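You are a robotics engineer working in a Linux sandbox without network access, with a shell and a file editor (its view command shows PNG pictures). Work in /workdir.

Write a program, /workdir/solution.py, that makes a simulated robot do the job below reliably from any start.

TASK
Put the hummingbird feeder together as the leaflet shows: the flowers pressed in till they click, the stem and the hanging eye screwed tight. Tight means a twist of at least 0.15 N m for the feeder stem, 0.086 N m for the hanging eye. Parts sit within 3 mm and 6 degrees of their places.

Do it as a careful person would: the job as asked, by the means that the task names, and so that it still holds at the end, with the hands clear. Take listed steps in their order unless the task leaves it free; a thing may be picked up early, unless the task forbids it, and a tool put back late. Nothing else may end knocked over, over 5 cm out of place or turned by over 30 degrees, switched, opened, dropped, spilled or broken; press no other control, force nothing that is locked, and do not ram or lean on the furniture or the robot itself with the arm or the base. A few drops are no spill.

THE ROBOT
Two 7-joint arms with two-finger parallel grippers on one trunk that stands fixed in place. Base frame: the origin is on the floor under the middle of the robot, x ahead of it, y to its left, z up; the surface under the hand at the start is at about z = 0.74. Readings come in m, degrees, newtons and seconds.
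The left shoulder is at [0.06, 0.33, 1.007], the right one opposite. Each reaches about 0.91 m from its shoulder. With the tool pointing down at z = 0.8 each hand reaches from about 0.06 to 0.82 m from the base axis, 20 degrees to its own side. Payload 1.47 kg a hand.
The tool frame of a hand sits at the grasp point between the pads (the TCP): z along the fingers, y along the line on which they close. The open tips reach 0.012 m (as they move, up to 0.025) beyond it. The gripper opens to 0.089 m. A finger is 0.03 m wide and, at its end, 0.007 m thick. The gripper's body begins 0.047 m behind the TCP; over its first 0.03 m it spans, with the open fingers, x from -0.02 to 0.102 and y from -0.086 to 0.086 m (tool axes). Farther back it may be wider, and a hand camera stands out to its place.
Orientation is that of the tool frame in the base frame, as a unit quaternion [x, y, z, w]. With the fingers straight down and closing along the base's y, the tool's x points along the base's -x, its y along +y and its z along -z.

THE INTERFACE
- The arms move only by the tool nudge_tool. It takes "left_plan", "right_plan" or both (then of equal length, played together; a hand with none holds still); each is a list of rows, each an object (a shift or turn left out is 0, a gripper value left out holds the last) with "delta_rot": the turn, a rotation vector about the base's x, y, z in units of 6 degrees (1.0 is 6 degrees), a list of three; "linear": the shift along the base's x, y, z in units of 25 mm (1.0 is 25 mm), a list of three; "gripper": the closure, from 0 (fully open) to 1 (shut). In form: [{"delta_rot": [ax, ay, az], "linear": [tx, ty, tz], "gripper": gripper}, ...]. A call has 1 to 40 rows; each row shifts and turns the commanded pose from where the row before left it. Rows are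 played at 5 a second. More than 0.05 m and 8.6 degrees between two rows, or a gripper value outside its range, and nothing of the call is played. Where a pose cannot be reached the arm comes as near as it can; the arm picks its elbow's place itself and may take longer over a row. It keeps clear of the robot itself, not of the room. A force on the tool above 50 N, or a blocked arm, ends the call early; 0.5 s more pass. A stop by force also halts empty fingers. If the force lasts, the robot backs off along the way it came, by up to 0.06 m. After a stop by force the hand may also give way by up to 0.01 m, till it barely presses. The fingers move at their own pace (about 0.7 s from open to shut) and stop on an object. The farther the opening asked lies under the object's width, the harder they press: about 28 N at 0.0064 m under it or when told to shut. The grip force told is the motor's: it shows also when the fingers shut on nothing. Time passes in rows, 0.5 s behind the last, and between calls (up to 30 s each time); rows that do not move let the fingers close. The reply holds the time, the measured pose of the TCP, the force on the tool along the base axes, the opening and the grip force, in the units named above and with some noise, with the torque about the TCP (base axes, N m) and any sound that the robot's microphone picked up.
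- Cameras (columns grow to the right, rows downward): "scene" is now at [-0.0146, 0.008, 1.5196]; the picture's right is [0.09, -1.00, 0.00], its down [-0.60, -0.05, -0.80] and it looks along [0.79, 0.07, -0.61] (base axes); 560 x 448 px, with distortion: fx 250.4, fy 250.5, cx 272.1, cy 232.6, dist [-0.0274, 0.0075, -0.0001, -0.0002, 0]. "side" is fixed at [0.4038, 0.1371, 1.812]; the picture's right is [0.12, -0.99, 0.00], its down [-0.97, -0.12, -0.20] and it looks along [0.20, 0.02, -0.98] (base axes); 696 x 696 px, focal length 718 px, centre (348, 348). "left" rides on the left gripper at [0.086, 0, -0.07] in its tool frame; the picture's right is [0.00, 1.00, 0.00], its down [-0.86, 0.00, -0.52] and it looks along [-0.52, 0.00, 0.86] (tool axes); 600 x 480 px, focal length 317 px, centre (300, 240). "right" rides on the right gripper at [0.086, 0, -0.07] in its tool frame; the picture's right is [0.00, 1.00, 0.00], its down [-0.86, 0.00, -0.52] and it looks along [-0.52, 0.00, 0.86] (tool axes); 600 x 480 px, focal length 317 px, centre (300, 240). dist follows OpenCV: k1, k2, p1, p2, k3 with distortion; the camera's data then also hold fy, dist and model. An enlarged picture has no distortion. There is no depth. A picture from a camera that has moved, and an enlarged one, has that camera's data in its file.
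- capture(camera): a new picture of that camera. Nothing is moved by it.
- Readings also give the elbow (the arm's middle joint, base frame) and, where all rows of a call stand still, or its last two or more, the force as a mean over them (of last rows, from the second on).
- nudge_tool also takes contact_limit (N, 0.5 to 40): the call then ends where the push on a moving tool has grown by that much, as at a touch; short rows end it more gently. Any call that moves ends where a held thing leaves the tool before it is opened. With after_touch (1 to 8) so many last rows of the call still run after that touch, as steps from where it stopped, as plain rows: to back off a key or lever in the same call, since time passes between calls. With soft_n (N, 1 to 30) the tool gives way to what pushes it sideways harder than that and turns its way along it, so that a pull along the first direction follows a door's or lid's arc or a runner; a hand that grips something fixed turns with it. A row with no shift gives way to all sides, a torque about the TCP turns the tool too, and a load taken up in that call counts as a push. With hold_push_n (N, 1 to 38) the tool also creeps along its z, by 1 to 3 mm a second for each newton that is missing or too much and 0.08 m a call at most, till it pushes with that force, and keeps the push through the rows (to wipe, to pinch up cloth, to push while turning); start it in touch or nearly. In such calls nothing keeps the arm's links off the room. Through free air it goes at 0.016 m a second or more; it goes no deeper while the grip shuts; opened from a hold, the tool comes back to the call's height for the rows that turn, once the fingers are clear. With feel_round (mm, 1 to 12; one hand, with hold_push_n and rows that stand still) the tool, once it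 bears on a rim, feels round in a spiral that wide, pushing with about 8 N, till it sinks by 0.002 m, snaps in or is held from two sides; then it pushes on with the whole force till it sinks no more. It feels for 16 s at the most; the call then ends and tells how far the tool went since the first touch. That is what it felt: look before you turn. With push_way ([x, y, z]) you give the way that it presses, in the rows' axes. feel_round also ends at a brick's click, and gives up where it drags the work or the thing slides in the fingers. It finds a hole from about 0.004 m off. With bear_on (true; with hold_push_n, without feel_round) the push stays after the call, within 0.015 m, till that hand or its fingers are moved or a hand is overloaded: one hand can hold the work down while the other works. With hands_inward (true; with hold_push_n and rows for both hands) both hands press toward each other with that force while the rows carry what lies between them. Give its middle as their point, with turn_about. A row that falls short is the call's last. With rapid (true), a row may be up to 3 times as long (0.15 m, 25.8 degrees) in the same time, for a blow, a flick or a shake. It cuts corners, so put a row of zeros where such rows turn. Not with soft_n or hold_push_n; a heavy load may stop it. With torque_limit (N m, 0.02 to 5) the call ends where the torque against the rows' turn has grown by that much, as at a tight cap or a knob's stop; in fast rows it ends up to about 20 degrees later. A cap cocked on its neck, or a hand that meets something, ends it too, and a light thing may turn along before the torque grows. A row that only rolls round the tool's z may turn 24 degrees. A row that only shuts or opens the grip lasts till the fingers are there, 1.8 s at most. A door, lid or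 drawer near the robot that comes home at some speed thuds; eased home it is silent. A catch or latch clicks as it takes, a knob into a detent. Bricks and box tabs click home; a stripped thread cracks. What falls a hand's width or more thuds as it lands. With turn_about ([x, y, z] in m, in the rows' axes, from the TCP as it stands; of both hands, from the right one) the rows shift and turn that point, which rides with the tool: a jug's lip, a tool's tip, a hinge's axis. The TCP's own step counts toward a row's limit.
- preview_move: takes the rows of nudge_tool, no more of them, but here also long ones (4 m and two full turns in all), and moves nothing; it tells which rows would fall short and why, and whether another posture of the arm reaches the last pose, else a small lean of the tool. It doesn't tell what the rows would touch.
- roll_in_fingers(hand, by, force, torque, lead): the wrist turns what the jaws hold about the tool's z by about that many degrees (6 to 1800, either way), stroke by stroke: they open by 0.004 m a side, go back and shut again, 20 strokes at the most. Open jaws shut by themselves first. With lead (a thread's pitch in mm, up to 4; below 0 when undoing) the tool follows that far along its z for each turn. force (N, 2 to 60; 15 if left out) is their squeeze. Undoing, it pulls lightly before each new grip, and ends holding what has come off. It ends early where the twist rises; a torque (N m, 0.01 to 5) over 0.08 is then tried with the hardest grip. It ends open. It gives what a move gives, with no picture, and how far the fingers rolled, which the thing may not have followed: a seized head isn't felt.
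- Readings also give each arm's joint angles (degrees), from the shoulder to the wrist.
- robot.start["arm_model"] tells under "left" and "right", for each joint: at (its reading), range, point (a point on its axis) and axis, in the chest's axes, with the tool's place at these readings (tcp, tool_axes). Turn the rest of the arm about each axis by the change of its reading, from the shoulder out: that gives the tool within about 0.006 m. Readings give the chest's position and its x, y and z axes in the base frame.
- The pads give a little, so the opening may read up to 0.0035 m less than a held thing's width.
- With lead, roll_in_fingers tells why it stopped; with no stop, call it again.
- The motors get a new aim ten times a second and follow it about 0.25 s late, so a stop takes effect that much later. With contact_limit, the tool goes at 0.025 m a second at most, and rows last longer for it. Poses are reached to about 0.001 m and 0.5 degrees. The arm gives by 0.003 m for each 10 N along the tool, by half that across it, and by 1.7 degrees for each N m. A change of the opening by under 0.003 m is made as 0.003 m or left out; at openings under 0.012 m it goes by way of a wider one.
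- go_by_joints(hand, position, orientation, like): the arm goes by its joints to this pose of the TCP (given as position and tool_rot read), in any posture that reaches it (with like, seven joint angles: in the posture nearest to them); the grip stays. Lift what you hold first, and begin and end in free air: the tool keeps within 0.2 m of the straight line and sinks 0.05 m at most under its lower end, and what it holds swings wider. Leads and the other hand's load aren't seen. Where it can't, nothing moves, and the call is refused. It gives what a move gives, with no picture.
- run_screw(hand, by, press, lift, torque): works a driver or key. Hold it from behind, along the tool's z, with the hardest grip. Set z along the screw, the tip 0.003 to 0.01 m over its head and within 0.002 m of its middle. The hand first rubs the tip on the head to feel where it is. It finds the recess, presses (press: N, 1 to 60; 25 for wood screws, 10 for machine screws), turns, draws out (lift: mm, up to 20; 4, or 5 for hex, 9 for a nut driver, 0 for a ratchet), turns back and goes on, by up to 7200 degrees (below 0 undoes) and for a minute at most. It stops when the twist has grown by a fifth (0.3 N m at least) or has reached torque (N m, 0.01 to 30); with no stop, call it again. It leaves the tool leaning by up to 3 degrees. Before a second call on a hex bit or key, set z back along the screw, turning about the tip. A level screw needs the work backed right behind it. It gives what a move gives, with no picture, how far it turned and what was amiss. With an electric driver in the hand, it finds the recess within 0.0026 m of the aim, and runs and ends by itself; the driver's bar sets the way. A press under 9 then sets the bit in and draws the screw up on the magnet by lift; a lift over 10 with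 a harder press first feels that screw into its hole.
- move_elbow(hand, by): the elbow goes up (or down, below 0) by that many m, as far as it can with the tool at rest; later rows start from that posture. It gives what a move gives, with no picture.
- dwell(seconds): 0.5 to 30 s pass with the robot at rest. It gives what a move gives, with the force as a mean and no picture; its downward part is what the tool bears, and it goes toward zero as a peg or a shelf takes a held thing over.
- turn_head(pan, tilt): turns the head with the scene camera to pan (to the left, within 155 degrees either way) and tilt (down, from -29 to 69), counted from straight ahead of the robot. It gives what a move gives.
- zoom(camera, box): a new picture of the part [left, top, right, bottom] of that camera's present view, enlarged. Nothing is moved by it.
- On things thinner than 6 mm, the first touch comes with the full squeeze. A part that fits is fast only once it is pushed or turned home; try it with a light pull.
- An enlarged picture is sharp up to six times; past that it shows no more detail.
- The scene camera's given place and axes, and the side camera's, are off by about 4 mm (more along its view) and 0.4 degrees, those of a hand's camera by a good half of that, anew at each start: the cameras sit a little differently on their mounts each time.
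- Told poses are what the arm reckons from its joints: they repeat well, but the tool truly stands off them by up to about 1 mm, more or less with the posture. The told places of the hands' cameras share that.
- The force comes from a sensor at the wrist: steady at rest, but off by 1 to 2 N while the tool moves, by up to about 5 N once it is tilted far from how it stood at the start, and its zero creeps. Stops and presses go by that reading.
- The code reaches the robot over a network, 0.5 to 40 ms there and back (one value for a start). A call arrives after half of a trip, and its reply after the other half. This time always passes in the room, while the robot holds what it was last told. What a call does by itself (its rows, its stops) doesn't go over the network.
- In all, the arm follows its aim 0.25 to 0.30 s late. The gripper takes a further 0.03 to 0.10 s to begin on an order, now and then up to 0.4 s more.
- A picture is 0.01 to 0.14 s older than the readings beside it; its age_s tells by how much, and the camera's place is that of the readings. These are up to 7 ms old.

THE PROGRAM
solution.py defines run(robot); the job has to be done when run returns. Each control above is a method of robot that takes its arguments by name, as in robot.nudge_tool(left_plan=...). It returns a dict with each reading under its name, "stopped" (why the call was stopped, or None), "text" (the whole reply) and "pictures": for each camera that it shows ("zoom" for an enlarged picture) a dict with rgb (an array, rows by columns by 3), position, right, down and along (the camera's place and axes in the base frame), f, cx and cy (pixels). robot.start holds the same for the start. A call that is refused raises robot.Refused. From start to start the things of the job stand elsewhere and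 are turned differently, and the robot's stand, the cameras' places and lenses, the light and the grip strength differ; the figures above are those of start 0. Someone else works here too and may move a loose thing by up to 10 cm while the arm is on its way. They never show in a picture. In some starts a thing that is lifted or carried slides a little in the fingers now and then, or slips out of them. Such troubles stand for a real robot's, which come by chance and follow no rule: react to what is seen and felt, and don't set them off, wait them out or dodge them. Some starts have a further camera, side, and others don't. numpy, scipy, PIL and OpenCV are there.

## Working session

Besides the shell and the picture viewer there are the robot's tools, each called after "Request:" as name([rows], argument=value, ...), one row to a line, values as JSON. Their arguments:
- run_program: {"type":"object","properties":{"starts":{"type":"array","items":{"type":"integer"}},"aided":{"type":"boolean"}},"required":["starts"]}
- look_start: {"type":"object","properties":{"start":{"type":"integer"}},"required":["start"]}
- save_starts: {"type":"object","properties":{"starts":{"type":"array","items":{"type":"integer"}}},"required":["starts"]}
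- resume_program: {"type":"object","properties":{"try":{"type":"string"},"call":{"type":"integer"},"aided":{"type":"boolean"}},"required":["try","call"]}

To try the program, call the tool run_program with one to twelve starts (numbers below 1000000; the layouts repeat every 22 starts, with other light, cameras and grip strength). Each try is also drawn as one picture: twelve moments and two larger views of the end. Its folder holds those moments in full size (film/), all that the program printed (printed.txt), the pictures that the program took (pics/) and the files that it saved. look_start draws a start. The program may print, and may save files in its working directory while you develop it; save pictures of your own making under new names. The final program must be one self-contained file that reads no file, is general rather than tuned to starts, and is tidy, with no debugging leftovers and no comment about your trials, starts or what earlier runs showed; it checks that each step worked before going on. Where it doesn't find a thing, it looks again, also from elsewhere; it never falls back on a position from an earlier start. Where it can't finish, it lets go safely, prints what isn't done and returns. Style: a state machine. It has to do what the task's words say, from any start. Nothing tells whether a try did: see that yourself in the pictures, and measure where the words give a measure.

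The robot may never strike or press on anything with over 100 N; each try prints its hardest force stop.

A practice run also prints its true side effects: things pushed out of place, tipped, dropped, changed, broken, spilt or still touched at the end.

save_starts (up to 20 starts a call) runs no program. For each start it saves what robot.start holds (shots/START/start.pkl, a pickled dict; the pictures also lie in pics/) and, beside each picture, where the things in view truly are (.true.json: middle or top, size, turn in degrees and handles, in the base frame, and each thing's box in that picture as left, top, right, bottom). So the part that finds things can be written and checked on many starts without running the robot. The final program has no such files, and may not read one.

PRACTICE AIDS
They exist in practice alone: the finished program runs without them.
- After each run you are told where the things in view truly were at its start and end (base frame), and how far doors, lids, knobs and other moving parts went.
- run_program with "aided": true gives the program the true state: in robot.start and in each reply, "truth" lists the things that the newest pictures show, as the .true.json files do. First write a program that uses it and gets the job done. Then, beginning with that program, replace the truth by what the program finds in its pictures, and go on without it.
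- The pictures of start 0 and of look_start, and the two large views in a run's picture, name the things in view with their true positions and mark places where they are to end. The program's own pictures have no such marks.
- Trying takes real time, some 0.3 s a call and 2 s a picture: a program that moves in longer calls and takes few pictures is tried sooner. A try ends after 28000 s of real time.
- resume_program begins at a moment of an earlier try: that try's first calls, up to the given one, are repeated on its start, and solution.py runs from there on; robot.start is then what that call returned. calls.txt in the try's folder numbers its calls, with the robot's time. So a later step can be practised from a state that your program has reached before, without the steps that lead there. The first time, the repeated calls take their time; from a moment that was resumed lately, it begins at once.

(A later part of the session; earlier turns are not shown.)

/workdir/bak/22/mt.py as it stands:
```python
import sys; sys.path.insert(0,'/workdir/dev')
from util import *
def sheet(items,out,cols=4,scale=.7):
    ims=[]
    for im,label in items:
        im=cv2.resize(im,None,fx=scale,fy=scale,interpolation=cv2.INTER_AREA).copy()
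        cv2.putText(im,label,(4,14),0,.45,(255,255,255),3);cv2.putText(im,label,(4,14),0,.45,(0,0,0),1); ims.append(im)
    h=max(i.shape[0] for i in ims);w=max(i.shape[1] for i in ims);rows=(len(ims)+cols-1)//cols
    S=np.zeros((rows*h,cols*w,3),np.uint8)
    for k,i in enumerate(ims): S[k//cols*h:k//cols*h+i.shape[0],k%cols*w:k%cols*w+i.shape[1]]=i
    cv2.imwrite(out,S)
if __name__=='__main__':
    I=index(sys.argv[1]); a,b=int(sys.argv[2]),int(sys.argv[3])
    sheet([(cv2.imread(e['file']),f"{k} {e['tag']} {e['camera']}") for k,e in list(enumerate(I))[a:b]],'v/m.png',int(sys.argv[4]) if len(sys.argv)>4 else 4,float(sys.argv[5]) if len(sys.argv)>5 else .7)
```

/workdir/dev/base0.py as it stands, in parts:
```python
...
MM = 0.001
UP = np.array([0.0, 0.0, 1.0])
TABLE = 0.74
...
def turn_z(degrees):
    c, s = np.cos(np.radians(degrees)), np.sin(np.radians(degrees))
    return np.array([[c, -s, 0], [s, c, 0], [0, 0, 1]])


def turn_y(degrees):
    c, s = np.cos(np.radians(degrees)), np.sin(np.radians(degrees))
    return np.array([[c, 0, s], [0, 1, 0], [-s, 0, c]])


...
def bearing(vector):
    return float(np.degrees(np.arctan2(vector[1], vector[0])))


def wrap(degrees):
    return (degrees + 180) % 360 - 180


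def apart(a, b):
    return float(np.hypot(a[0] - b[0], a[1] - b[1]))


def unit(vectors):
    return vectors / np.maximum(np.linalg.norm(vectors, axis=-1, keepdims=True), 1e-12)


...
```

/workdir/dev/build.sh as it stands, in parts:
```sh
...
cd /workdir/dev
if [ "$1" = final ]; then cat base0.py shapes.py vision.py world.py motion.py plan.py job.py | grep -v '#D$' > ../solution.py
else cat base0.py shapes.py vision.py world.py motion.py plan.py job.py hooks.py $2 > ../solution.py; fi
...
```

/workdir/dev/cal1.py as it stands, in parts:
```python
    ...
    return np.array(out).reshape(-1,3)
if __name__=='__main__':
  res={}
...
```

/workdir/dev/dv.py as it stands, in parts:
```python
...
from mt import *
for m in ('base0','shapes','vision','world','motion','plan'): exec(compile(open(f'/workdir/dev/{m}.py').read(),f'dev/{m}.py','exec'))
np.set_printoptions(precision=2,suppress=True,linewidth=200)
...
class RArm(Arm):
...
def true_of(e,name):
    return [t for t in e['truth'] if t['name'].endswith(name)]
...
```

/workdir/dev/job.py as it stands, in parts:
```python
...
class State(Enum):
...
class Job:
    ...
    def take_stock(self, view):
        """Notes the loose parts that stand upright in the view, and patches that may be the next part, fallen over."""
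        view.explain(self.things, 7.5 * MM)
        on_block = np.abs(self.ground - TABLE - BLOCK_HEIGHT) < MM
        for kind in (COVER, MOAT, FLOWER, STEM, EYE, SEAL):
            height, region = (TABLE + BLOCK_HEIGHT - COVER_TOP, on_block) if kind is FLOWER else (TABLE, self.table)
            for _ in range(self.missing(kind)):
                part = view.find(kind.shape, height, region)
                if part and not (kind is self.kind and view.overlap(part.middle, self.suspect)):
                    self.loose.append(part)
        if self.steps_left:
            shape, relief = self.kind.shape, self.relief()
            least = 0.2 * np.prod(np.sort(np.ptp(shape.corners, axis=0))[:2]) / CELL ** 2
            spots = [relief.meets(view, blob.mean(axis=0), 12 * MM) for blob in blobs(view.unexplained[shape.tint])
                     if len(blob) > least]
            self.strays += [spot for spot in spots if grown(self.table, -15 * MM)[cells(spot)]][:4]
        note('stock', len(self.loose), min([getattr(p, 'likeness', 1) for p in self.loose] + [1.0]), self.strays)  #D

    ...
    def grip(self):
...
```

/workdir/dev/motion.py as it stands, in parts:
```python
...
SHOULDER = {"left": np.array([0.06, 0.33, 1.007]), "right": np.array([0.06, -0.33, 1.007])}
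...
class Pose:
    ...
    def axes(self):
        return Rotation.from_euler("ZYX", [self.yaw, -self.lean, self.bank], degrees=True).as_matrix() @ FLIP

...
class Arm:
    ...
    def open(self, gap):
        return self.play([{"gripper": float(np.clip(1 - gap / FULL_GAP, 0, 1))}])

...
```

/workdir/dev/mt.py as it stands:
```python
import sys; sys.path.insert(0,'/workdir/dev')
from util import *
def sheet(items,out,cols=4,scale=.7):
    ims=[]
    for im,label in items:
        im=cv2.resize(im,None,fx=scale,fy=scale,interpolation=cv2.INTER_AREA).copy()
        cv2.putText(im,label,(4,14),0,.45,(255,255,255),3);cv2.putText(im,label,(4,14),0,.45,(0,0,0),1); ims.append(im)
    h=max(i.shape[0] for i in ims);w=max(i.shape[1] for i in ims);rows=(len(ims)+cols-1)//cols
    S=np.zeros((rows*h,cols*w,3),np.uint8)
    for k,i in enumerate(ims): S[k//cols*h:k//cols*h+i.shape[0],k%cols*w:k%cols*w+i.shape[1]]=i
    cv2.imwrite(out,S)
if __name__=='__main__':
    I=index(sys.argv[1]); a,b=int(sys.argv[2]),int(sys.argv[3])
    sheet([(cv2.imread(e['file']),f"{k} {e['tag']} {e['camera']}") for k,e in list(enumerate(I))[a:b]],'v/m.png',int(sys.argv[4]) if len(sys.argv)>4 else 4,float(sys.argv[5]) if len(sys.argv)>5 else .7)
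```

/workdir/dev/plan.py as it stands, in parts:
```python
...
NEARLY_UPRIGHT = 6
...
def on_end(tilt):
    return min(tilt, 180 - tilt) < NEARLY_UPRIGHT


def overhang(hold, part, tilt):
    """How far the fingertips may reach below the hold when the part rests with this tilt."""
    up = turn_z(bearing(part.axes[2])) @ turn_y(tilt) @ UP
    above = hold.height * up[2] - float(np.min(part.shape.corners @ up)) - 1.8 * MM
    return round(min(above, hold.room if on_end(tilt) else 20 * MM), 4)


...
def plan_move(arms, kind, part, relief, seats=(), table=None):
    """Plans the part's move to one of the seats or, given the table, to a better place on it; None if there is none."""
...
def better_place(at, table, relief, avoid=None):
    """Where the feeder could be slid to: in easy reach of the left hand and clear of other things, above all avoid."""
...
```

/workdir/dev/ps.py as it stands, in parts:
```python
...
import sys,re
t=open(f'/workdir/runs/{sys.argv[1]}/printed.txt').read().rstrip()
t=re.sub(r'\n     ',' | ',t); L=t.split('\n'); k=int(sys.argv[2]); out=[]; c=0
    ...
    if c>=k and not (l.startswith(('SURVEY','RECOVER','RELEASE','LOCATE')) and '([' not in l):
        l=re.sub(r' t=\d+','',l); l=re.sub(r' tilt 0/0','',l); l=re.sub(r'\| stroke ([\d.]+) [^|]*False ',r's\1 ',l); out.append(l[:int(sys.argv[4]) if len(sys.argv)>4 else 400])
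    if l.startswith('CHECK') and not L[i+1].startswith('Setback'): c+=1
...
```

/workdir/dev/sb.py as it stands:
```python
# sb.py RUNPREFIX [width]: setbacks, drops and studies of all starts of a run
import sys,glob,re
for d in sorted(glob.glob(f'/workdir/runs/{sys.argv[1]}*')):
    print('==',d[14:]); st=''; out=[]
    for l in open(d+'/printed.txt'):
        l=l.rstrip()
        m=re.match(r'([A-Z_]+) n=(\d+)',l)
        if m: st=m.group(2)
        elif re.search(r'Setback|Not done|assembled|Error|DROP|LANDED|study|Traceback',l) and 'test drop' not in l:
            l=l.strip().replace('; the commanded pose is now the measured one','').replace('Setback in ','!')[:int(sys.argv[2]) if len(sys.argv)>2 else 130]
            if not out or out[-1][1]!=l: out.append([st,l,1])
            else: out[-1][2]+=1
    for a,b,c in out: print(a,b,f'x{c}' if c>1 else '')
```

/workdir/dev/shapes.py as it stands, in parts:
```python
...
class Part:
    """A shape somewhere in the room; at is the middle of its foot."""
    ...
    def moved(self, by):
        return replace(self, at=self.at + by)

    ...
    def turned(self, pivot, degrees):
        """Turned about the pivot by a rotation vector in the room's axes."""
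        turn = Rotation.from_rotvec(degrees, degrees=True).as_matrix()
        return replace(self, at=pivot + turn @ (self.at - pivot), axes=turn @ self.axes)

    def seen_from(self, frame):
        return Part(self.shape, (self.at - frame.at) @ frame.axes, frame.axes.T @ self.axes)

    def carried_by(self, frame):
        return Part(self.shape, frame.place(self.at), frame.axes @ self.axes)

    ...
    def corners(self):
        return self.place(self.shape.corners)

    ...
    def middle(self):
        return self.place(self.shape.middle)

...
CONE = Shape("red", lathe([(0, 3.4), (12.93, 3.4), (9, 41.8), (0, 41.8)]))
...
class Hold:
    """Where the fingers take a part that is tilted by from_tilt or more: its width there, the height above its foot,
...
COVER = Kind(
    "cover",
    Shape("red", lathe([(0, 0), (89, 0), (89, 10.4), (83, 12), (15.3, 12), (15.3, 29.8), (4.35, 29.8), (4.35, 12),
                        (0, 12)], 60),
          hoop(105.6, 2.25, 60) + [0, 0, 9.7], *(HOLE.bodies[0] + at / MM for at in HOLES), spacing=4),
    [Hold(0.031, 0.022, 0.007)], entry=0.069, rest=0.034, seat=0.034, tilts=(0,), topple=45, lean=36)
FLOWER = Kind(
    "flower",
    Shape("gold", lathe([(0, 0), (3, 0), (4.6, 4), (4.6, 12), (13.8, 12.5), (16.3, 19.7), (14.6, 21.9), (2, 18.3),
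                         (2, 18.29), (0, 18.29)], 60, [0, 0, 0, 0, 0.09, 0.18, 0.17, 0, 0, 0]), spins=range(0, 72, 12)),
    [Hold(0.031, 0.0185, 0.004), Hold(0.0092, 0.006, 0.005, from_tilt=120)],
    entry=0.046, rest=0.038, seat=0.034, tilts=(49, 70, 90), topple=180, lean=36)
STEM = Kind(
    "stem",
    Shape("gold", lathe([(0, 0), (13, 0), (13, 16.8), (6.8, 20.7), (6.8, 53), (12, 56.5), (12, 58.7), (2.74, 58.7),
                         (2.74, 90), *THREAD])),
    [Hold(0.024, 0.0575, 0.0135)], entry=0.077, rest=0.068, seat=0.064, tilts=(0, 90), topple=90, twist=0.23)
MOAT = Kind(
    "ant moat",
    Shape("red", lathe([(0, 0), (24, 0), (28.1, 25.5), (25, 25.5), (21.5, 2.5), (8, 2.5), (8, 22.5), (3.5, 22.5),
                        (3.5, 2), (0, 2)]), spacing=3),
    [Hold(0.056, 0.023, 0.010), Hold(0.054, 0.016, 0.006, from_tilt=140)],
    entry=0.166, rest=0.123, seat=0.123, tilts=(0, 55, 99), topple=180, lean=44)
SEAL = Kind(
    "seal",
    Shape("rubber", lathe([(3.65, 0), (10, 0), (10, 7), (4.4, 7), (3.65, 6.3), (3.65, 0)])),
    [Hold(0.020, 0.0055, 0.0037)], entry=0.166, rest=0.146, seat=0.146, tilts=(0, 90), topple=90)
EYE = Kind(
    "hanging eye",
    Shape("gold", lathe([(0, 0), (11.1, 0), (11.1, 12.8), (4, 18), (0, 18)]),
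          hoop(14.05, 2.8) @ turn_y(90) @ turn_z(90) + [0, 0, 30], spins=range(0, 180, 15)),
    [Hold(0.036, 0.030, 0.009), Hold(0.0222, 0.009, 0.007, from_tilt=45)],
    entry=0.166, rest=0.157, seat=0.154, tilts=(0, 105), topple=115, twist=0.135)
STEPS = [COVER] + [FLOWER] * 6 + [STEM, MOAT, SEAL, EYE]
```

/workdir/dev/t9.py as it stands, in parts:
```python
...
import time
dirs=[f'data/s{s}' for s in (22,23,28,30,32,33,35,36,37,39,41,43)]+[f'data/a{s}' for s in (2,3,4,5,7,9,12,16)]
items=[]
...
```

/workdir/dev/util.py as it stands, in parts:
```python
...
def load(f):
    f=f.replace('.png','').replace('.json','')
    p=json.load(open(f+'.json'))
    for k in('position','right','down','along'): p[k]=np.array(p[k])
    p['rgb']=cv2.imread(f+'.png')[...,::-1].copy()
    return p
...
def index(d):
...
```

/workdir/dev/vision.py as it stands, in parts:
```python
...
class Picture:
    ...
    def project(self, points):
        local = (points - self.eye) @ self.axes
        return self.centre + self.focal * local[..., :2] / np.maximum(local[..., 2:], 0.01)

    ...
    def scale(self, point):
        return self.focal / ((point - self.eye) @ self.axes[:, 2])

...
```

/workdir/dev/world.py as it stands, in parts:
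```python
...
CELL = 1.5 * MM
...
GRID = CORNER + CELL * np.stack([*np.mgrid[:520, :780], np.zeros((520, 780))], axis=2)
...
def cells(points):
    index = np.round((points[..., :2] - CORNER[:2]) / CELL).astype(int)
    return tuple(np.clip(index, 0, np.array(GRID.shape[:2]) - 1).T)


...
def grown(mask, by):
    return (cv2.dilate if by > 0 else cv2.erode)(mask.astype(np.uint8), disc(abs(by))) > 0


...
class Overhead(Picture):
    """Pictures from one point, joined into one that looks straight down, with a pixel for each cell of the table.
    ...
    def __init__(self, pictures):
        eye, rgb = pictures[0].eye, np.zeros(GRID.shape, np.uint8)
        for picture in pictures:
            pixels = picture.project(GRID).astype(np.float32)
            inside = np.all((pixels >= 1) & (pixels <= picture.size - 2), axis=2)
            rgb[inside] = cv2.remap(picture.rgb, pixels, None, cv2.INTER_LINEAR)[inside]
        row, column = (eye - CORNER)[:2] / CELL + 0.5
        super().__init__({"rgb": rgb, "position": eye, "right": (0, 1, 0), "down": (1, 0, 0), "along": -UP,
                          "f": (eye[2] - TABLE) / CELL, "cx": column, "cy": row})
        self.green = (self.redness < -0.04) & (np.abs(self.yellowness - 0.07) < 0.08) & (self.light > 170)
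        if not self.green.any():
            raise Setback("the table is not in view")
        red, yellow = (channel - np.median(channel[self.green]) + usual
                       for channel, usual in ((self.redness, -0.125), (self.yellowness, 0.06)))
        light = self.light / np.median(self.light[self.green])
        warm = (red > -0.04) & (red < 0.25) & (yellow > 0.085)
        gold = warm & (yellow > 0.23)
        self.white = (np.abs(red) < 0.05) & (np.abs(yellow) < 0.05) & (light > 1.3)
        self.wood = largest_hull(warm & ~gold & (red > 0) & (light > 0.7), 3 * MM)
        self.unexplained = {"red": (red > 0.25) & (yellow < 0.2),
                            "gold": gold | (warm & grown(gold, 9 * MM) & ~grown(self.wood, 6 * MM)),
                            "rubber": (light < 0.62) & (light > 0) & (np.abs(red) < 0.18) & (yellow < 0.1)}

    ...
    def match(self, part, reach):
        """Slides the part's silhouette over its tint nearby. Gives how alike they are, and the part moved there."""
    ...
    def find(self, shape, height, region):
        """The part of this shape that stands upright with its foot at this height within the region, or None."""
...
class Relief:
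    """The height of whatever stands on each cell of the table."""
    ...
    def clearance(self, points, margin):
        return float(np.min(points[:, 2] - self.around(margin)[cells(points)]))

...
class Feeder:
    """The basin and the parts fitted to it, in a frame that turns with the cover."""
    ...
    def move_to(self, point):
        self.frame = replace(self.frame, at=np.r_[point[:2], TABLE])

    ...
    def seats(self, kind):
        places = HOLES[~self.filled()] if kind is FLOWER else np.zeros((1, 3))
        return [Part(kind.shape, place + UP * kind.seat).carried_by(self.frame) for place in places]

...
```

```bash
cd /workdir; cat > dev/pn.py <<'E'
# pn.py RUN from_call to_call [width]: the printed log between two calls
import sys,re
t=open(f'/workdir/runs/{sys.argv[1]}/printed.txt').read().rstrip(); t=re.sub(r'\n     ',' | ',t); n=0
for l in t.split('\n'):
    m=re.match(r'[A-Z_]+ n=(\d+)',l)
    if m: n=int(m.group(1))
    if int(sys.argv[2])<=n<=int(sys.argv[3]) and ('|' in l or not m) and not l.startswith(('SURVEY','LOCATE')):
        l=re.sub(r' t=\d+','',l); l=re.sub(r' tilt 0/0','',l); l=re.sub(r'\| stroke ([\d.]+) [^|]*False ',r's\1 ',l); print(l[:int(sys.argv[4]) if len(sys.argv)>4 else 260])
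E
python dev/pn.py 025_start4 610 665; echo; python dev/pn.py 025_start16 790 935; echo; python dev/pn.py 025_start7 50 70;  python dev/sb.py 025_start8 100 | grep -v study
```

```text
STUDY n=616 | study [0.6465 -0.2379 0.7435] 0.726 ([0.6408 -0.2306 0.7495] 91.7 -58.8 vs[-0.4 -0.5 3.3 tilt 92/90])
CHOOSE n=621 | move seal right <[0.6436 -0.2353 0.7668] y121 l0> <[0.5436 0.0555 0.7675] y-22 l-2> False 90.0
APPROACH n=622 | look [-0.06 -0.38 -0.00] 0.976 vs[-0.5 -0.9 3.3 tilt 92/90]
GRIP n=625 | gap 0.017 [5.80] [0.70 -0.40 -0.20] | gripped [4.96 0.41 17.05] 0.461 vs[0.1 0.1 3.3 tilt 92/90] | bias [0.38 0.02 -0.39]
SET_DOWN n=634 | set down [-0.60 -0.95 -0.47]
STUDY n=642 | study [0.5450 0.0550 0.7500] 0.744 ([0.5472 0.0530 0.7509] 91.4 158.4 vs[0.9 -0.7 4.7 tilt 91/90])
CHOOSE n=646 | move seal left <[0.5421 0.0550 0.7680] y-22 l0> <[0.5436 0.0558 0.7672] y-30 l-1> False 90.0
APPROACH n=647 | look [0.35 0.11 -0.00] 0.976 vs[1.3 -0.6 4.7 tilt 91/90]
GRIP n=650 | gap 0.018 [5.90] [0.10 -0.30 -0.50] | gripped [6.32 -0.40 17.22] 0.468 vs[1.9 -0.4 4.7 tilt 91/90] | bias [-1.35 -0.04 1.32]
SET_DOWN n=656 | set down [1.44 0.81 0.56]
STUDY n=664 | study [0.5450 0.0550 0.7500] 0.732 ([0.5502 0.0584 0.7503] 91.4 151.3 vs[0.1 -1.0 4.2 tilt 91/90])

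STUDY n=792 | study [0.6247 0.0211 0.7634] 0.871 ([0.6292 0.0287 0.7546] 103.6 -119.4 vs[1.7 1.6 10.8 tilt 104/104])
CHOOSE n=796 | move hanging eye left <[0.6234 0.0182 0.7701] y61 l12> <[0.5539 0.0499 0.7698] y-30 l13> False 105.0
APPROACH n=798 | look [0.22 -0.53 -0.00] 0.711 vs[1.9 1.0 10.8 tilt 104/104]
GRIP n=801 | gap 0.022 [23.90] [0.50 1.90 2.70] | gripped [2.12 0.84 18.00] 0.618 vs[1.8 1.7 11.4 tilt 102/102] | bias [0.004 -0.052 -0.003]
SET_DOWN n=813 | DROP eye [0.5590 0.0476 0.7988] 13.1
Setback in SET_DOWN: test drop
CHOOSE n=827 | move hanging eye left <[0.5636 0.0542 0.7853] y-0 l0> <[0.6440 0.2133 0.9393] y79 l0> True 0.000
APPROACH n=828 | look [-4.60 -2.81 -0.00] 0.239 vs[13.0 -6.6 10.0 tilt 0/104]
Setback in APPROACH: the hanging eye is not as it was seen
STUDY n=843 | study [0.5636 0.0542 0.7634] 0.759 ([0.5679 0.0481 0.7537] 102.4 156.5 vs[2.7 -0.8 10.2 tilt 102/104])
CHOOSE n=847 | move hanging eye left <[0.5599 0.0516 0.7675] y-24 l0> <[0.5716 0.0486 0.7677] y-29 l3> False 105.0
APPROACH n=850 | look [-0.84 0.35 -0.00] 0.603 vs[1.8 -0.4 10.2 tilt 102/104]
GRIP n=853 | gap 0.022 [23.80] [-0.30 -0.70 -0.30] | gripped [12.36 -0.19 13.24] 0.213 vs[12.7 -3.9 10.9 tilt 103/101]
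Setback in GRIP: the hanging eye is not between the fingers
STUDY n=875 | study [0.5470 0.0573 0.7487] 0.691 ([0.5589 0.0482 0.7544] 103.0 153.4 vs[3.4 0.2 10.8 tilt 103/104])
CHOOSE n=879 | move hanging eye left <[0.5511 0.0521 0.7678] y-27 l0> <[0.5717 0.0485 0.7675] y-29 l2> False 105.0
APPROACH n=881 | look [-0.71 -0.14 -0.00] 0.558 vs[2.7 -0.0 10.8 tilt 103/104]
GRIP n=884 | gap 0.022 [23.60] [0.00 -0.80 -0.30] | gripped [1.55 -0.58 13.29] 0.559 vs[3.1 -0.9 11.7 tilt 103/103] | bias [-0.9506 0.0496 0.8417]
SET_DOWN n=898 | set down [-5.12 3.98 1.34]
STUDY n=906 | study [0.5600 0.0550 0.7483] 0.719 ([0.5756 0.0486 0.7538] 102.7 151.5 vs[3.4 0.1 10.2 tilt 103/104])
CHOOSE n=911 | move hanging eye left <[0.5679 0.0528 0.7673] y-29 l0> <[0.5717 0.0486 0.7675] y-29 l2> False 105.0
APPROACH n=913 | look [-0.86 -0.60 -0.00] 0.565 vs[2.5 -0.6 10.2 tilt 103/104]
GRIP n=916 | gap 0.022 [23.60] [-0.30 -0.60 -0.30] | gripped [0.61 -0.65 13.72] 0.632 vs[1.4 -0.3 10.4 tilt 102/103] | bias [0.23 -0.09 -0.29]
SET_DOWN n=924 | set down [-5.81 4.61 -0.05]
STUDY n=932 | study [0.5600 0.0550 0.7483] 0.724 ([0.5757 0.0485 0.7542] 102.8 151.6 vs[3.4 -0.1 10.6 tilt 103/104])

STUDY n=54 | study [0.7630 0.3237 0.7549] 0.791 ([0.7396 0.3158 0.7569] 10.6 71.0 vs[-1.8 -0.6 8.5 tilt 11/11])
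CHOOSE n=65 | move cover left <[0.7542 0.3245 0.7796] y60 l0> <[0.6889 0.1425 0.8136] y43 l0> True 0.000
APPROACH n=66 | look [-8.61 -7.53 0.00] 0.081 vs[3.6 -1.0 8.0 tilt 0/11]
Setback in APPROACH: the cover is not as it was seen
== 025_start8
33 DROP cover [0.6836 0.4087 0.8518] -0.229 
38 LANDED (((0.684 0.407 0.755) 0)) feeder [0.6623 0.1524 0.7400] 
173 DROP flower [0.5872 -0.1288 0.8556] 0.087 
178 LANDED (((0.630 -0.133 0.773) 90)) feeder [0.6605 0.1503 0.7400] 
218 !APPROACH: the flower is not as it was seen 
247 !GRIP: the fingers met something on their way to the flower 
272 !GRIP: the fingers met something on their way to the flower 
322 !APPROACH: the flower is not as it was seen 
442 DROP stem [0.6895 0.2052 0.8957] -0.042 
447 LANDED (((0.750 0.291 0.752) 90)) feeder [0.6602 0.1486 0.7400] 
583 !APPROACH: the ant moat is not as it was seen 
610 DROP moat [0.6293 0.1596 0.9560] 7.9 
615 LANDED (((0.541 0.075 0.753) 0)) feeder [0.6600 0.1503 0.7400] 
666 DROP seal [0.7031 -0.1322 0.7971] 0.113 
671 LANDED (((0.717 -0.151 0.744) 0)) feeder [0.6605 0.1513 0.7400] 
746 DROP eye [0.7166 -0.0952 0.8184] 20.1 
751 LANDED (((0.739 -0.104 0.764) 0)) feeder [0.6599 0.1503 0.7400] 
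877 The feeder is assembled. 
```

```bash
cd /workdir; cat > dev/t15.py <<'E'
from dv import *
ims=[]
for run,lo,hi in (('025_start16',600,720),('025_start4',615,660)):
  I=index('runs/'+run)
  for e in I:
    t=true_of(e,'seal')
    if lo<e['n']<hi and e['tag'] in('APPROACH','STUDY') and t:
        P=Picture(load(e['file'])); u=P.project(np.array(t[0]['centre'])).astype(int); r=int(P.scale(np.array(t[0]['centre']))*.018)
        im=np.pad(P.rgb,((r,r),(r,r),(0,0)))[u[1]:u[1]+2*r,u[0]:u[0]+2*r,::-1]; im=cv2.resize(im,(260,260),interpolation=cv2.INTER_CUBIC)
        ims.append(((255*(im/255.)**.55).astype(np.uint8),f"{e['n']} tilt {t[0]['tilt']}"))
sheet(ims[:12],'v/m.png',6,1)
I=index('runs/025_start12'); S=[e for e in I if e['camera']=='scene' and e['n']>645][:2]
V=Overhead([Picture(load(e['file'])) for e in S]); im=V.rgb[...,::-1].copy(); m=im.copy(); m[V.unexplained['rubber']]=(0,255,255)
sheet([(x[::-1,::-1][200:480,300:600].copy(),'') for x in (im,m)],'v/n.png',2,2.5)
E
python dev/t15.py
```

```text
(no output)
```

View /workdir/v/m.png

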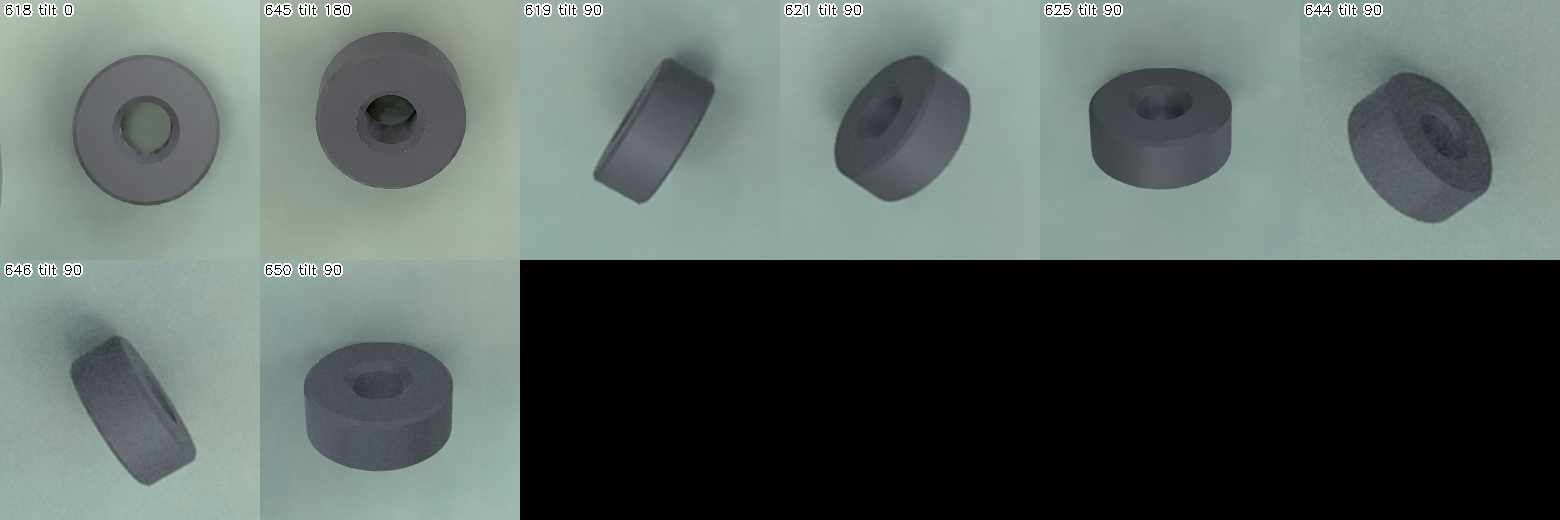

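View /workdir/v/n.png

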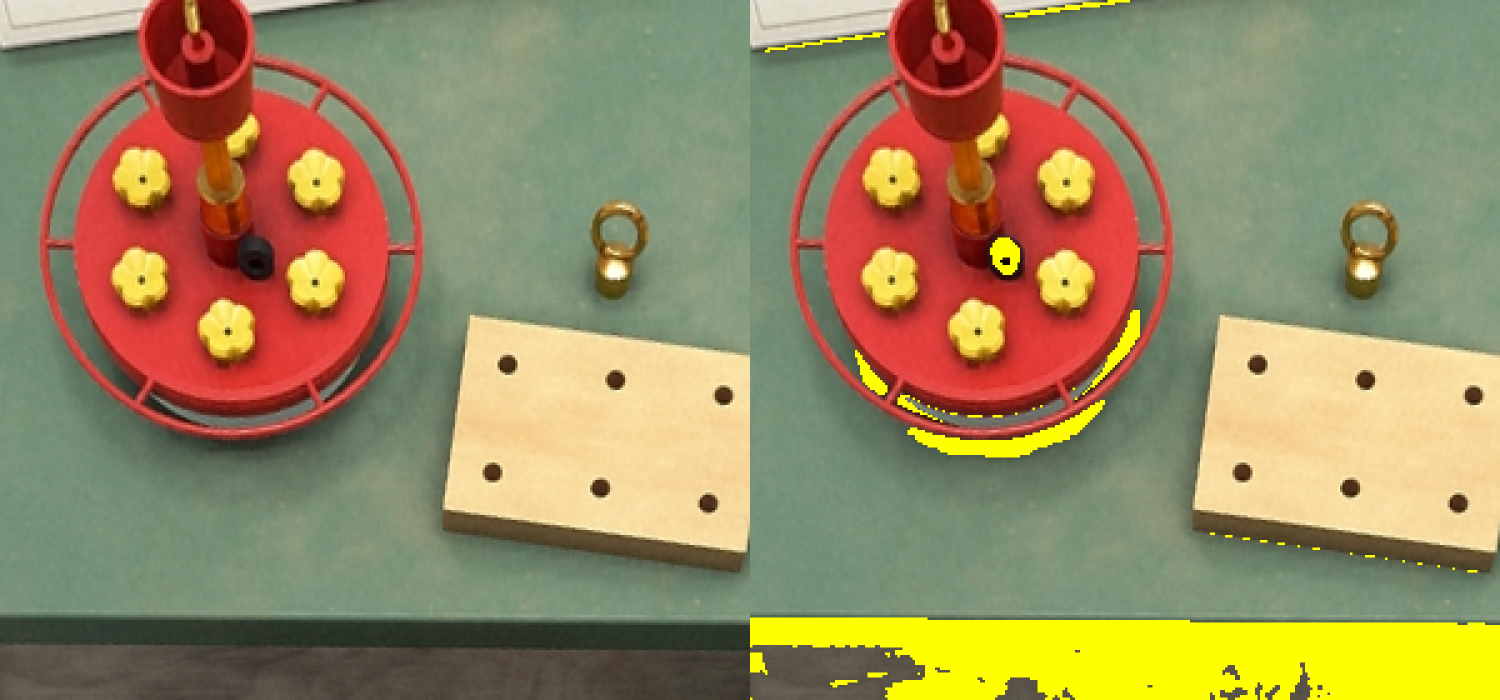

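```bash
cd /workdir; cat > dev/t15.py <<'E'
from dv import *
ims=[]
for run in ('025_start16','025_start8','024_start1'):
  I=index('runs/'+run)
  E=[e for e in I if true_of(e,'seal') and e['tag'] in('APPROACH','GRIP') and e['camera']=='left' and np.linalg.norm(np.array(true_of(e,'seal')[0]['centre'])-RArm(e).at)<.07][-2:]
  for e in E:
        t=true_of(e,'seal')
        P=Picture(load(e['file'])); u=P.project(np.array(t[0]['centre'])).astype(int); r=int(P.scale(np.array(t[0]['centre']))*.014)
        im=np.pad(P.rgb,((r,r),(r,r),(0,0)))[u[1]:u[1]+2*r,u[0]:u[0]+2*r,::-1]; im=cv2.resize(im,(400,400),interpolation=cv2.INTER_CUBIC)
        ims.append(((255*np.clip(im/150.,0,1)**.7).astype(np.uint8),f"{run} {e['n']} tilt {t[0]['tilt']}"))
sheet(ims[0::2]+ims[1::2],'v/m.png',3,1)
for run in ('025_start16','025_start8','024_start1','025_start12','025_start4','025_start5','024_start2','024_start3'):
  I=[e for e in index('runs/'+run) if e['camera']=='scene' and e['tag']=='SURVEY']
  for k in (10,len(I)-4):
    V=Overhead([Picture(load(e['file'])) for e in I[k:k+2]]); t=true_of(I[k],'seal'); c=true_of(I[k],'cover')
    if not t or not c: continue
    red,yel=(ch-np.median(ch[V.green])+u for ch,u in((V.redness,-.125),(V.yellowness,.06))); li=V.light/np.median(V.light[V.green]); m=V.unexplained['rubber']
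    yy,xx=np.mgrid[:520,:780]; u=V.project(np.array(t[0]['centre'])); s=m&(np.hypot(xx-u[0],yy-u[1])<8); u=V.project(np.array(c[0]['centre'])-[0,0,.04]); h=m&(np.hypot(xx-u[0],yy-u[1])<80)&~grown(s,.01)&(GRID[...,0]>.5)
    f=lambda w:' '.join('%s %5.2f..%5.2f'%(n,*np.percentile(a[w],[15,85])) for n,a in(('r',red),('y',yel),('l',li))) if w.any() else '-'
    print(run[4:],t[0]['centre'][2],'seal',s.sum(),f(s),'| shade',h.sum(),f(h))
E
python dev/t15.py
```

```text
start16 0.744 seal 92 r -0.08..-0.02 y -0.03.. 0.03 l  0.20.. 0.45 | shade 778 r -0.09.. 0.09 y  0.04.. 0.06 l  0.38.. 0.59
start16 0.89 seal 64 r -0.01.. 0.11 y -0.03.. 0.05 l  0.30.. 0.37 | shade 1372 r -0.11.. 0.07 y  0.04.. 0.06 l  0.35.. 0.59
start8 0.744 seal 51 r -0.07..-0.02 y -0.02.. 0.01 l  0.30.. 0.50 | shade 617 r -0.09.. 0.09 y  0.04.. 0.06 l  0.36.. 0.56
start8 0.89 seal 33 r -0.01.. 0.10 y -0.02.. 0.01 l  0.41.. 0.49 | shade 618 r -0.09.. 0.08 y  0.04.. 0.06 l  0.34.. 0.57
start1 0.744 seal 125 r -0.06..-0.02 y -0.03.. 0.01 l  0.32.. 0.50 | shade 700 r -0.09.. 0.08 y  0.04.. 0.06 l  0.39.. 0.58
start1 0.89 seal 79 r -0.00.. 0.09 y -0.03.. 0.05 l  0.42.. 0.46 | shade 758 r -0.09.. 0.10 y  0.04.. 0.06 l  0.39.. 0.59
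start12 0.744 seal 141 r -0.06..-0.02 y -0.03.. 0.01 l  0.25.. 0.50 | shade 835 r -0.10.. 0.08 y  0.04.. 0.06 l  0.39.. 0.59
start12 0.795 seal 78 r  0.02.. 0.12 y -0.03..-0.02 l  0.18.. 0.32 | shade 887 r -0.10.. 0.09 y  0.04.. 0.06 l  0.39.. 0.59
start4 0.744 seal 155 r -0.08..-0.02 y -0.02.. 0.01 l  0.22.. 0.52 | shade 658 r -0.10.. 0.10 y  0.04.. 0.06 l  0.40.. 0.59
start4 0.749 seal 135 r -0.08..-0.03 y -0.02.. 0.04 l  0.15.. 0.52 | shade 695 r -0.10.. 0.09 y  0.04.. 0.06 l  0.37.. 0.59
start5 0.744 seal 142 r -0.08..-0.02 y -0.03.. 0.01 l  0.26.. 0.48 | shade 762 r -0.09.. 0.09 y  0.04.. 0.06 l  0.45.. 0.59
start5 0.744 seal 141 r -0.07..-0.02 y -0.03.. 0.01 l  0.26.. 0.48 | shade 796 r -0.09.. 0.08 y  0.04.. 0.06 l  0.45.. 0.60
start2 0.744 seal 92 r -0.07..-0.03 y -0.02.. 0.01 l  0.27.. 0.51 | shade 737 r -0.09.. 0.09 y  0.04.. 0.06 l  0.47.. 0.60
start2 0.89 seal 45 r -0.02.. 0.11 y -0.02.. 0.08 l  0.39.. 0.45 | shade 760 r -0.09.. 0.09 y  0.05.. 0.06 l  0.45.. 0.60
start3 0.744 seal 117 r -0.10..-0.02 y -0.03.. 0.05 l  0.16.. 0.49 | shade 830 r -0.10.. 0.09 y  0.04.. 0.06 l  0.33.. 0.57
start3 0.89 seal 109 r -0.01.. 0.09 y -0.03..-0.01 l  0.16.. 0.47 | shade 882 r -0.11.. 0.10 y  0.04.. 0.06 l  0.33.. 0.58
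```

View /workdir/v/m.png

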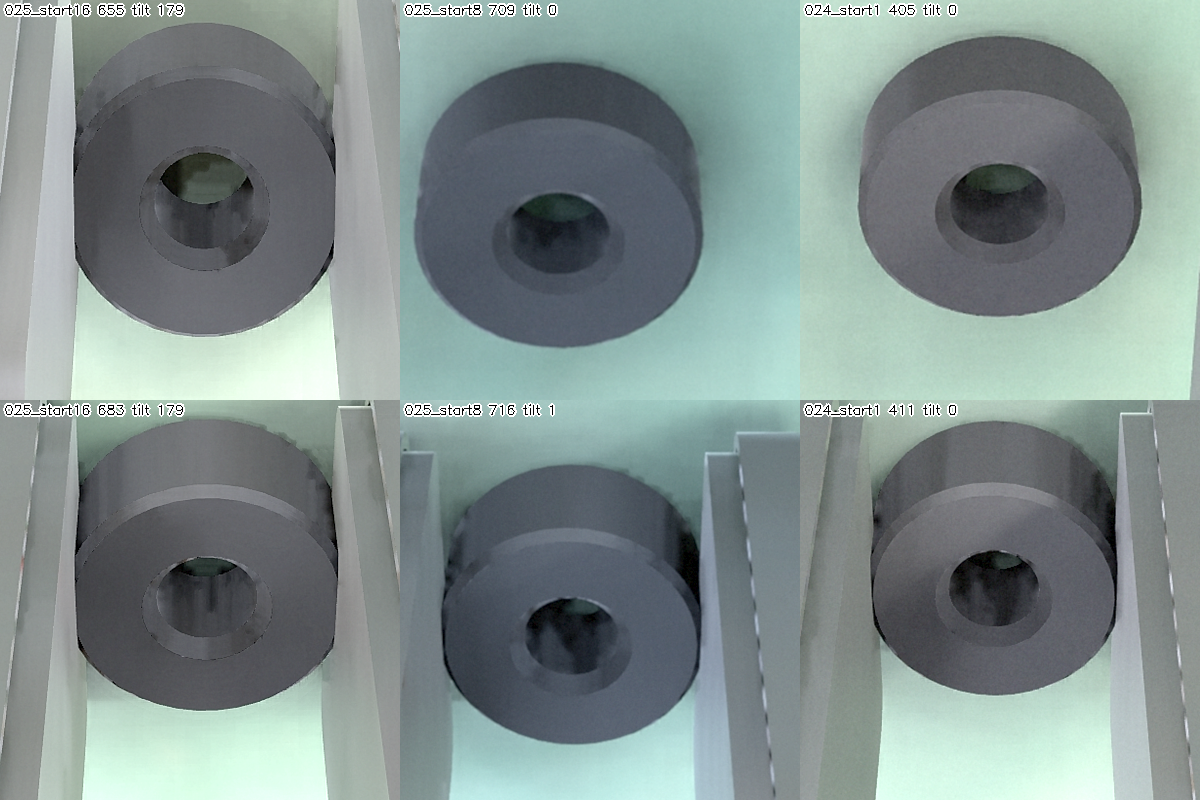

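```bash
cd /workdir; mkdir -p bak/25; cp dev/{base0,shapes,vision,world,motion,plan,job,hooks}.py bak/25/; python - <<'E'
def sub(f,a,b):
    p='/workdir/dev/'+f; s=open(p).read(); assert s.count(a)==1,(f,a,s.count(a)); open(p,'w').write(s.replace(a,b))
sub('shapes.py',"[Hold(0.020, 0.0055, 0.0037)], entry=0.166, rest=0.146, seat=0.146, tilts=(0, 90), topple=90)",
 "[Hold(0.020, 0.0055, 0.0037), Hold(0.020, 0.0035, 0.0017, from_tilt=30)],\n    entry=0.166, rest=0.146, seat=0.146, tilts=(0, 55, 90), topple=90)")
sub('shapes.py',"""[Hold(0.036, 0.030, 0.009), Hold(0.0222, 0.009, 0.007, from_tilt=45)],
    entry=0.166, rest=0.157, seat=0.154, tilts=(0, 105), topple=115, twist=0.135)""","""[Hold(0.036, 0.030, 0.009)], entry=0.166, rest=0.157, seat=0.154, tilts=(0, 14, 104), topple=115, twist=0.135)""")
sub('plan.py',"""    above = hold.height * up[2] - float(np.min(part.shape.corners @ up)) - 1.8 * MM
    return round(min(above, hold.room if on_end(tilt) else 20 * MM), 4)""","""    above = hold.height * up[2] - float(np.min(part.shape.corners @ up))
    return round(min(above - 1.8 * MM, hold.room) if on_end(tilt) else min(above - 0.8 * MM, 20 * MM), 4)""")
sub('world.py',"""        self.white = (np""","""        dark = (light < 0.62) & (light > 0) & (np.abs(red) < 0.18) & (yellow < 0.1)
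        self.white = (np""")
sub('world.py',""""rubber": (light < 0.62) & (light > 0) & (np.abs(red) < 0.18) & (yellow < 0.1)}""",""""rubber": dark & grown(grown(dark & (yellow < 0.025), -CELL), 9 * MM)}""")
sub('job.py',"""        self.loose.append(part)
        return State.CHOOSE

    def draw""","""        self.loose.append(part)
        self.suspect = None if part.tilt < NEARLY_UPRIGHT else part.middle
        return State.CHOOSE

    def draw""")
E
cat dev/t9.py; cat > dev/mc.py <<'E'
# mc.py kind count: planner on random landing poses
from dv import *
import time
class FakeArm(Arm):
    def __init__(s,side): s.side=side; s.habit=0
    def can_follow(s,poses): return True
arms=[FakeArm('left'),FakeArm('right')]
REST={'cover':[0],'flower':[49,49,90,180,180],'stem':[90,90,90,0],'ant moat':[0,0,99,180],'seal':[0,90],'hanging eye':[0,104,104]}
def layout(d,kind):
    I=index(d); V=Overhead([Picture(load(e['file'])) for e in I[1:3]]); ground,table=V.ground()
    fd=Feeder(V.find(CONE,TABLE,table).at); loose=[]
    for k in (COVER,MOAT,*[FLOWER]*6,STEM,EYE,SEAL): loose.append(V.find(k.shape,TABLE+.006*(k is FLOWER),table))
    for i,k in enumerate(STEPS):
        if fd.fitted and apart(fd.at,SHOULDER['left'])>.655: fd.move_to(better_place(fd.at,table,Relief(ground,loose)))
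        part=min((p for p in loose if p.shape is k.shape),key=lambda p:apart(p.at,SHOULDER['left'])); loose.remove(part)
        if k is kind and (k is not FLOWER or i==6 or rng.random()<.25): return ground,table,fd,loose,part
        s=fd.seats(k); fd.fitted.append(s[rng.integers(len(s))].seen_from(fd.frame))
def land(kind,R,a,b,table):
    while 1:
        at=a+(b-a)*rng.random()**1.3+rng.normal(0,.035,3); tilt=rng.choice(REST[kind.name])
        p=Part(kind.shape,at,turn_z(rng.random()*360)@turn_y(tilt)@turn_z(90 if kind is EYE else 0))
        floor=R.heights[cells(p.middle)]; p=p.moved(UP*(floor-p.corners[:,2].min())); c=p.corners; low=c[c[:,2]<floor+.001]
        if floor<TABLE+.047 and table[cells(p.middle)] and R.clearance(c,0)>-.0005 and np.all(R.heights[cells(low)]>floor-.002): return p,floor
if __name__=='__main__':
  kind=next(k for k in STEPS if k.name.endswith(sys.argv[1])); rng=np.random.default_rng(0); fails=[]; hops=[]; t0=time.time()
  dirs=[f'data/s{s}' for s in (22,23,28,30,32,33,35,36,37,39,41,43)]
  for n in range(int(sys.argv[2])):
    ground,table,fd,loose,home=layout(dirs[n%12],kind); R=Relief(ground,loose+fd.parts); part,floor=land(kind,R,home.at,fd.at,table); p0=part; out=''
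    for hop in range(7):
        m=plan_move(arms,kind,part,R,seats=fd.seats(kind)) or plan_move(arms,kind,part,R,table=table)
        if m is None or m.seat: break
        part=part.seen_from(m.grip).carried_by(m.goal); t=part.tilt; out+=f' {m.arm.side[0]}{m.grip.lean}>{t:.0f}'
        t2={'flower':49 if t<80 else t,'ant moat':0 if t<60 else t,'seal':0 if t<60 else t,'hanging eye':0 if t<30 else t}.get(kind.name,t)
        ax=np.cross(part.axes[:,2],UP)
        if t>1: part=part.turned(part.middle,unit(ax)*(t-t2))
        part=part.moved(UP*(TABLE-part.corners[:,2].min()))
    if m and m.seat: hops.append(hop)
    else: fails.append(n); print(n,f'tilt {p0.tilt:.0f} floor {floor-TABLE:.3f} at {p0.middle[:2]} r {apart(p0.middle,fd.at):.3f} az {wrap(bearing(p0.axes[:,2])-bearing(p0.middle-fd.at)):.0f}',out,'none' if m is None else 'loop')
  print(kind.name,'fails',len(fails),'hops',np.bincount(hops),'%.0fs'%(time.time()-t0))
E
(python dev/mc.py seal 36 > v/a.txt 2>&1 &  python dev/mc.py eye 36 > v/b.txt 2>&1; wait); cat v/a.txt v/b.txt
```

```text
from dv import *
import time
dirs=[f'data/s{s}' for s in (22,23,28,30,32,33,35,36,37,39,41,43)]+[f'data/a{s}' for s in (2,3,4,5,7,9,12,16)]
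items=[]
for d in dirs:
    I=index(d); T=I[0]['truth']; t0=time.time()
    V=Overhead([Picture(load(e['file'])) for e in I[1:3]])
    ground,table=V.ground()
    out=[];F=[]
    for k,sh in [('cover',COVER.shape),('moat',MOAT.shape),('basin',CONE)]+[('flower',FLOWER.shape)]*6+[('stem',STEM.shape),('eye',EYE.shape),('seal',SEAL.shape)]:
        p=V.find(sh,TABLE+.006*(k=='flower'),table if k!='flower' else np.abs(ground-TABLE-BLOCK_HEIGHT)<.001)
        if p is None: print('MISSING',k); continue
        F.append(p)
        t=min((t for t in T if t['name'].endswith(k)),key=lambda t:apart(t['centre'],p.at))
        out.append((k,p.likeness,(p.at[:2]-t['centre'][:2])*1e3,(p.yaw-t['yaw']+90)%180-90))
    b=[o[2] for o in out if o[0]=='basin'][0]
    print(d,len(F),'%.1fs'%(time.time()-t0),b,' '.join(f"{k[:2]}{l:.2f}/{np.linalg.norm(e-b):.0f}"+(f'({y:.0f})' if k=='eye' else '') for k,l,e,y in out))
    im=V.rgb[...,::-1].copy()
    for m,c in((table,(255,255,255)),(ground>TABLE+.001,(255,0,0)),(V.silhouette(F),(255,255,0))):
        cv2.drawContours(im,cv2.findContours(m.astype(np.uint8),cv2.RETR_LIST,cv2.CHAIN_APPROX_NONE)[0],-1,c,1)
    for k,c in(('red',(255,0,255)),('gold',(0,128,255)),('dark',(255,0,0))): im[V.unexplained[k]&table]=c
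    items.append((im[::-1,::-1].copy(),d))
sheet(items[6:12],'v/m.png',3,.8)
9 tilt 90 floor 0.000 at [ 0.68 -0.06] r 0.198 az 59  none
25 tilt 90 floor 0.018 at [0.68 0.04] r 0.135 az 113  none
27 tilt 90 floor 0.000 at [ 0.72 -0.07] r 0.220 az 13  none
32 tilt 90 floor 0.000 at [ 0.69 -0.11] r 0.270 az 141  none
seal fails 4 hops [ 2 28  2] 51s
3 tilt 104 floor 0.000 at [ 0.87 -0.16] r 0.364 az 17  none
5 tilt 104 floor 0.000 at [0.83 0.03] r 0.190 az 126  none
9 tilt 104 floor 0.000 at [ 0.9  -0.24] r 0.446 az -44  none
13 tilt 104 floor 0.000 at [ 0.84 -0.11] r 0.334 az -50  none
17 tilt 104 floor 0.000 at [0.73 0.02] r 0.143 az -78  none
23 tilt 104 floor 0.000 at [ 0.7  -0.06] r 0.260 az -12  none
29 tilt 104 floor 0.000 at [ 0.81 -0.04] r 0.229 az 150  none
31 tilt 104 floor 0.000 at [ 0.87 -0.24] r 0.440 az -5  none
hanging eye fails 8 hops [ 0 17 11] 59s
```

```bash
cd /workdir; sed -i "s/('dark',(255,0,0))/('rubber',(255,0,0))/" dev/t9.py; (python dev/mc.py flower 72 > v/a.txt 2>&1 &  (python dev/mc.py stem 36; python dev/mc.py moat 36) > v/b.txt 2>&1; wait); cat v/a.txt v/b.txt; python dev/t9.py | grep -o "MISSING.*\|se[0-9./]*$" | tr '\n' ' '
```

```text
10 tilt 49 floor 0.000 at [0.69 0.02] r 0.150 az 90  none
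15 tilt 49 floor 0.000 at [0.62 0.02] r 0.126 az 96  none
17 tilt 49 floor 0.000 at [ 0.68 -0.01] r 0.171 az 8  none
35 tilt 49 floor 0.046 at [0.66 0.16] r 0.033 az -43  none
39 tilt 180 floor 0.000 at [0.68 0.02] r 0.126 az -118  none
40 tilt 90 floor 0.000 at [0.6  0.05] r 0.167 az -94  none
42 tilt 90 floor 0.000 at [ 0.55 -0.05] r 0.241 az 67  none
43 tilt 90 floor 0.046 at [0.65 0.09] r 0.051 az 180  none
51 tilt 90 floor 0.000 at [ 0.56 -0.08] r 0.242 az 27  none
57 tilt 90 floor 0.046 at [0.63 0.13] r 0.030 az -76  none
59 tilt 49 floor 0.000 at [ 0.68 -0.05] r 0.241 az 160  none
64 tilt 49 floor 0.000 at [0.64 0.07] r 0.134 az -38  none
66 tilt 49 floor 0.000 at [0.63 0.04] r 0.128 az -62  none
71 tilt 90 floor 0.000 at [0.62 0.05] r 0.149 az 132  none
flower fails 14 hops [16 18 24] 106s
2 tilt 90 floor 0.000 at [0.7  0.01] r 0.153 az -53  none
5 tilt 90 floor 0.000 at [0.83 0.11] r 0.145 az 101  none
6 tilt 90 floor 0.000 at [0.78 0.  ] r 0.193 az -3  none
8 tilt 90 floor 0.000 at [0.8  0.15] r 0.130 az 106  none
20 tilt 90 floor 0.000 at [0.88 0.1 ] r 0.215 az -47  none
24 tilt 90 floor 0.000 at [ 0.84 -0.01] r 0.229 az 40  none
26 tilt 90 floor 0.000 at [0.84 0.14] r 0.185 az 97  none
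27 tilt 90 floor 0.000 at [0.81 0.08] r 0.154 az -71  none
28 tilt 90 floor 0.000 at [0.77 0.11] r 0.141 az 134  none
29 tilt 90 floor 0.000 at [0.89 0.09] r 0.214 az 65  none
31 tilt 90 floor 0.000 at [0.8 0.1] r 0.167 az 101  none
33 tilt 90 floor 0.000 at [0.79 0.11] r 0.132 az 116  none
stem fails 12 hops [ 0 15  9] 50s
1 tilt 99 floor 0.000 at [0.73 0.04] r 0.148 az 90  none
8 tilt 99 floor 0.000 at [0.8  0.06] r 0.152 az 70  none
9 tilt 99 floor 0.000 at [ 0.85 -0.08] r 0.291 az -29  none
15 tilt 99 floor 0.000 at [ 0.82 -0.14] r 0.322 az 8  none
20 tilt 99 floor 0.000 at [0.76 0.02] r 0.160 az 152  none
34 tilt 99 floor 0.000 at [ 0.86 -0.08] r 0.326 az 19  none
ant moat fails 6 hops [15 14  1] 49s
se0.84/3 se0.91/2 se0.86/3 se0.91/3 se0.88/5 se0.90/4 se0.91/2 se0.90/5 se0.90/1 se0.89/3 se0.90/0 se0.87/3 se0.92/2 se0.90/1 se0.87/4 se0.90/4 se0.95/3 se0.92/2 se0.88/3 se0.92/1 
```

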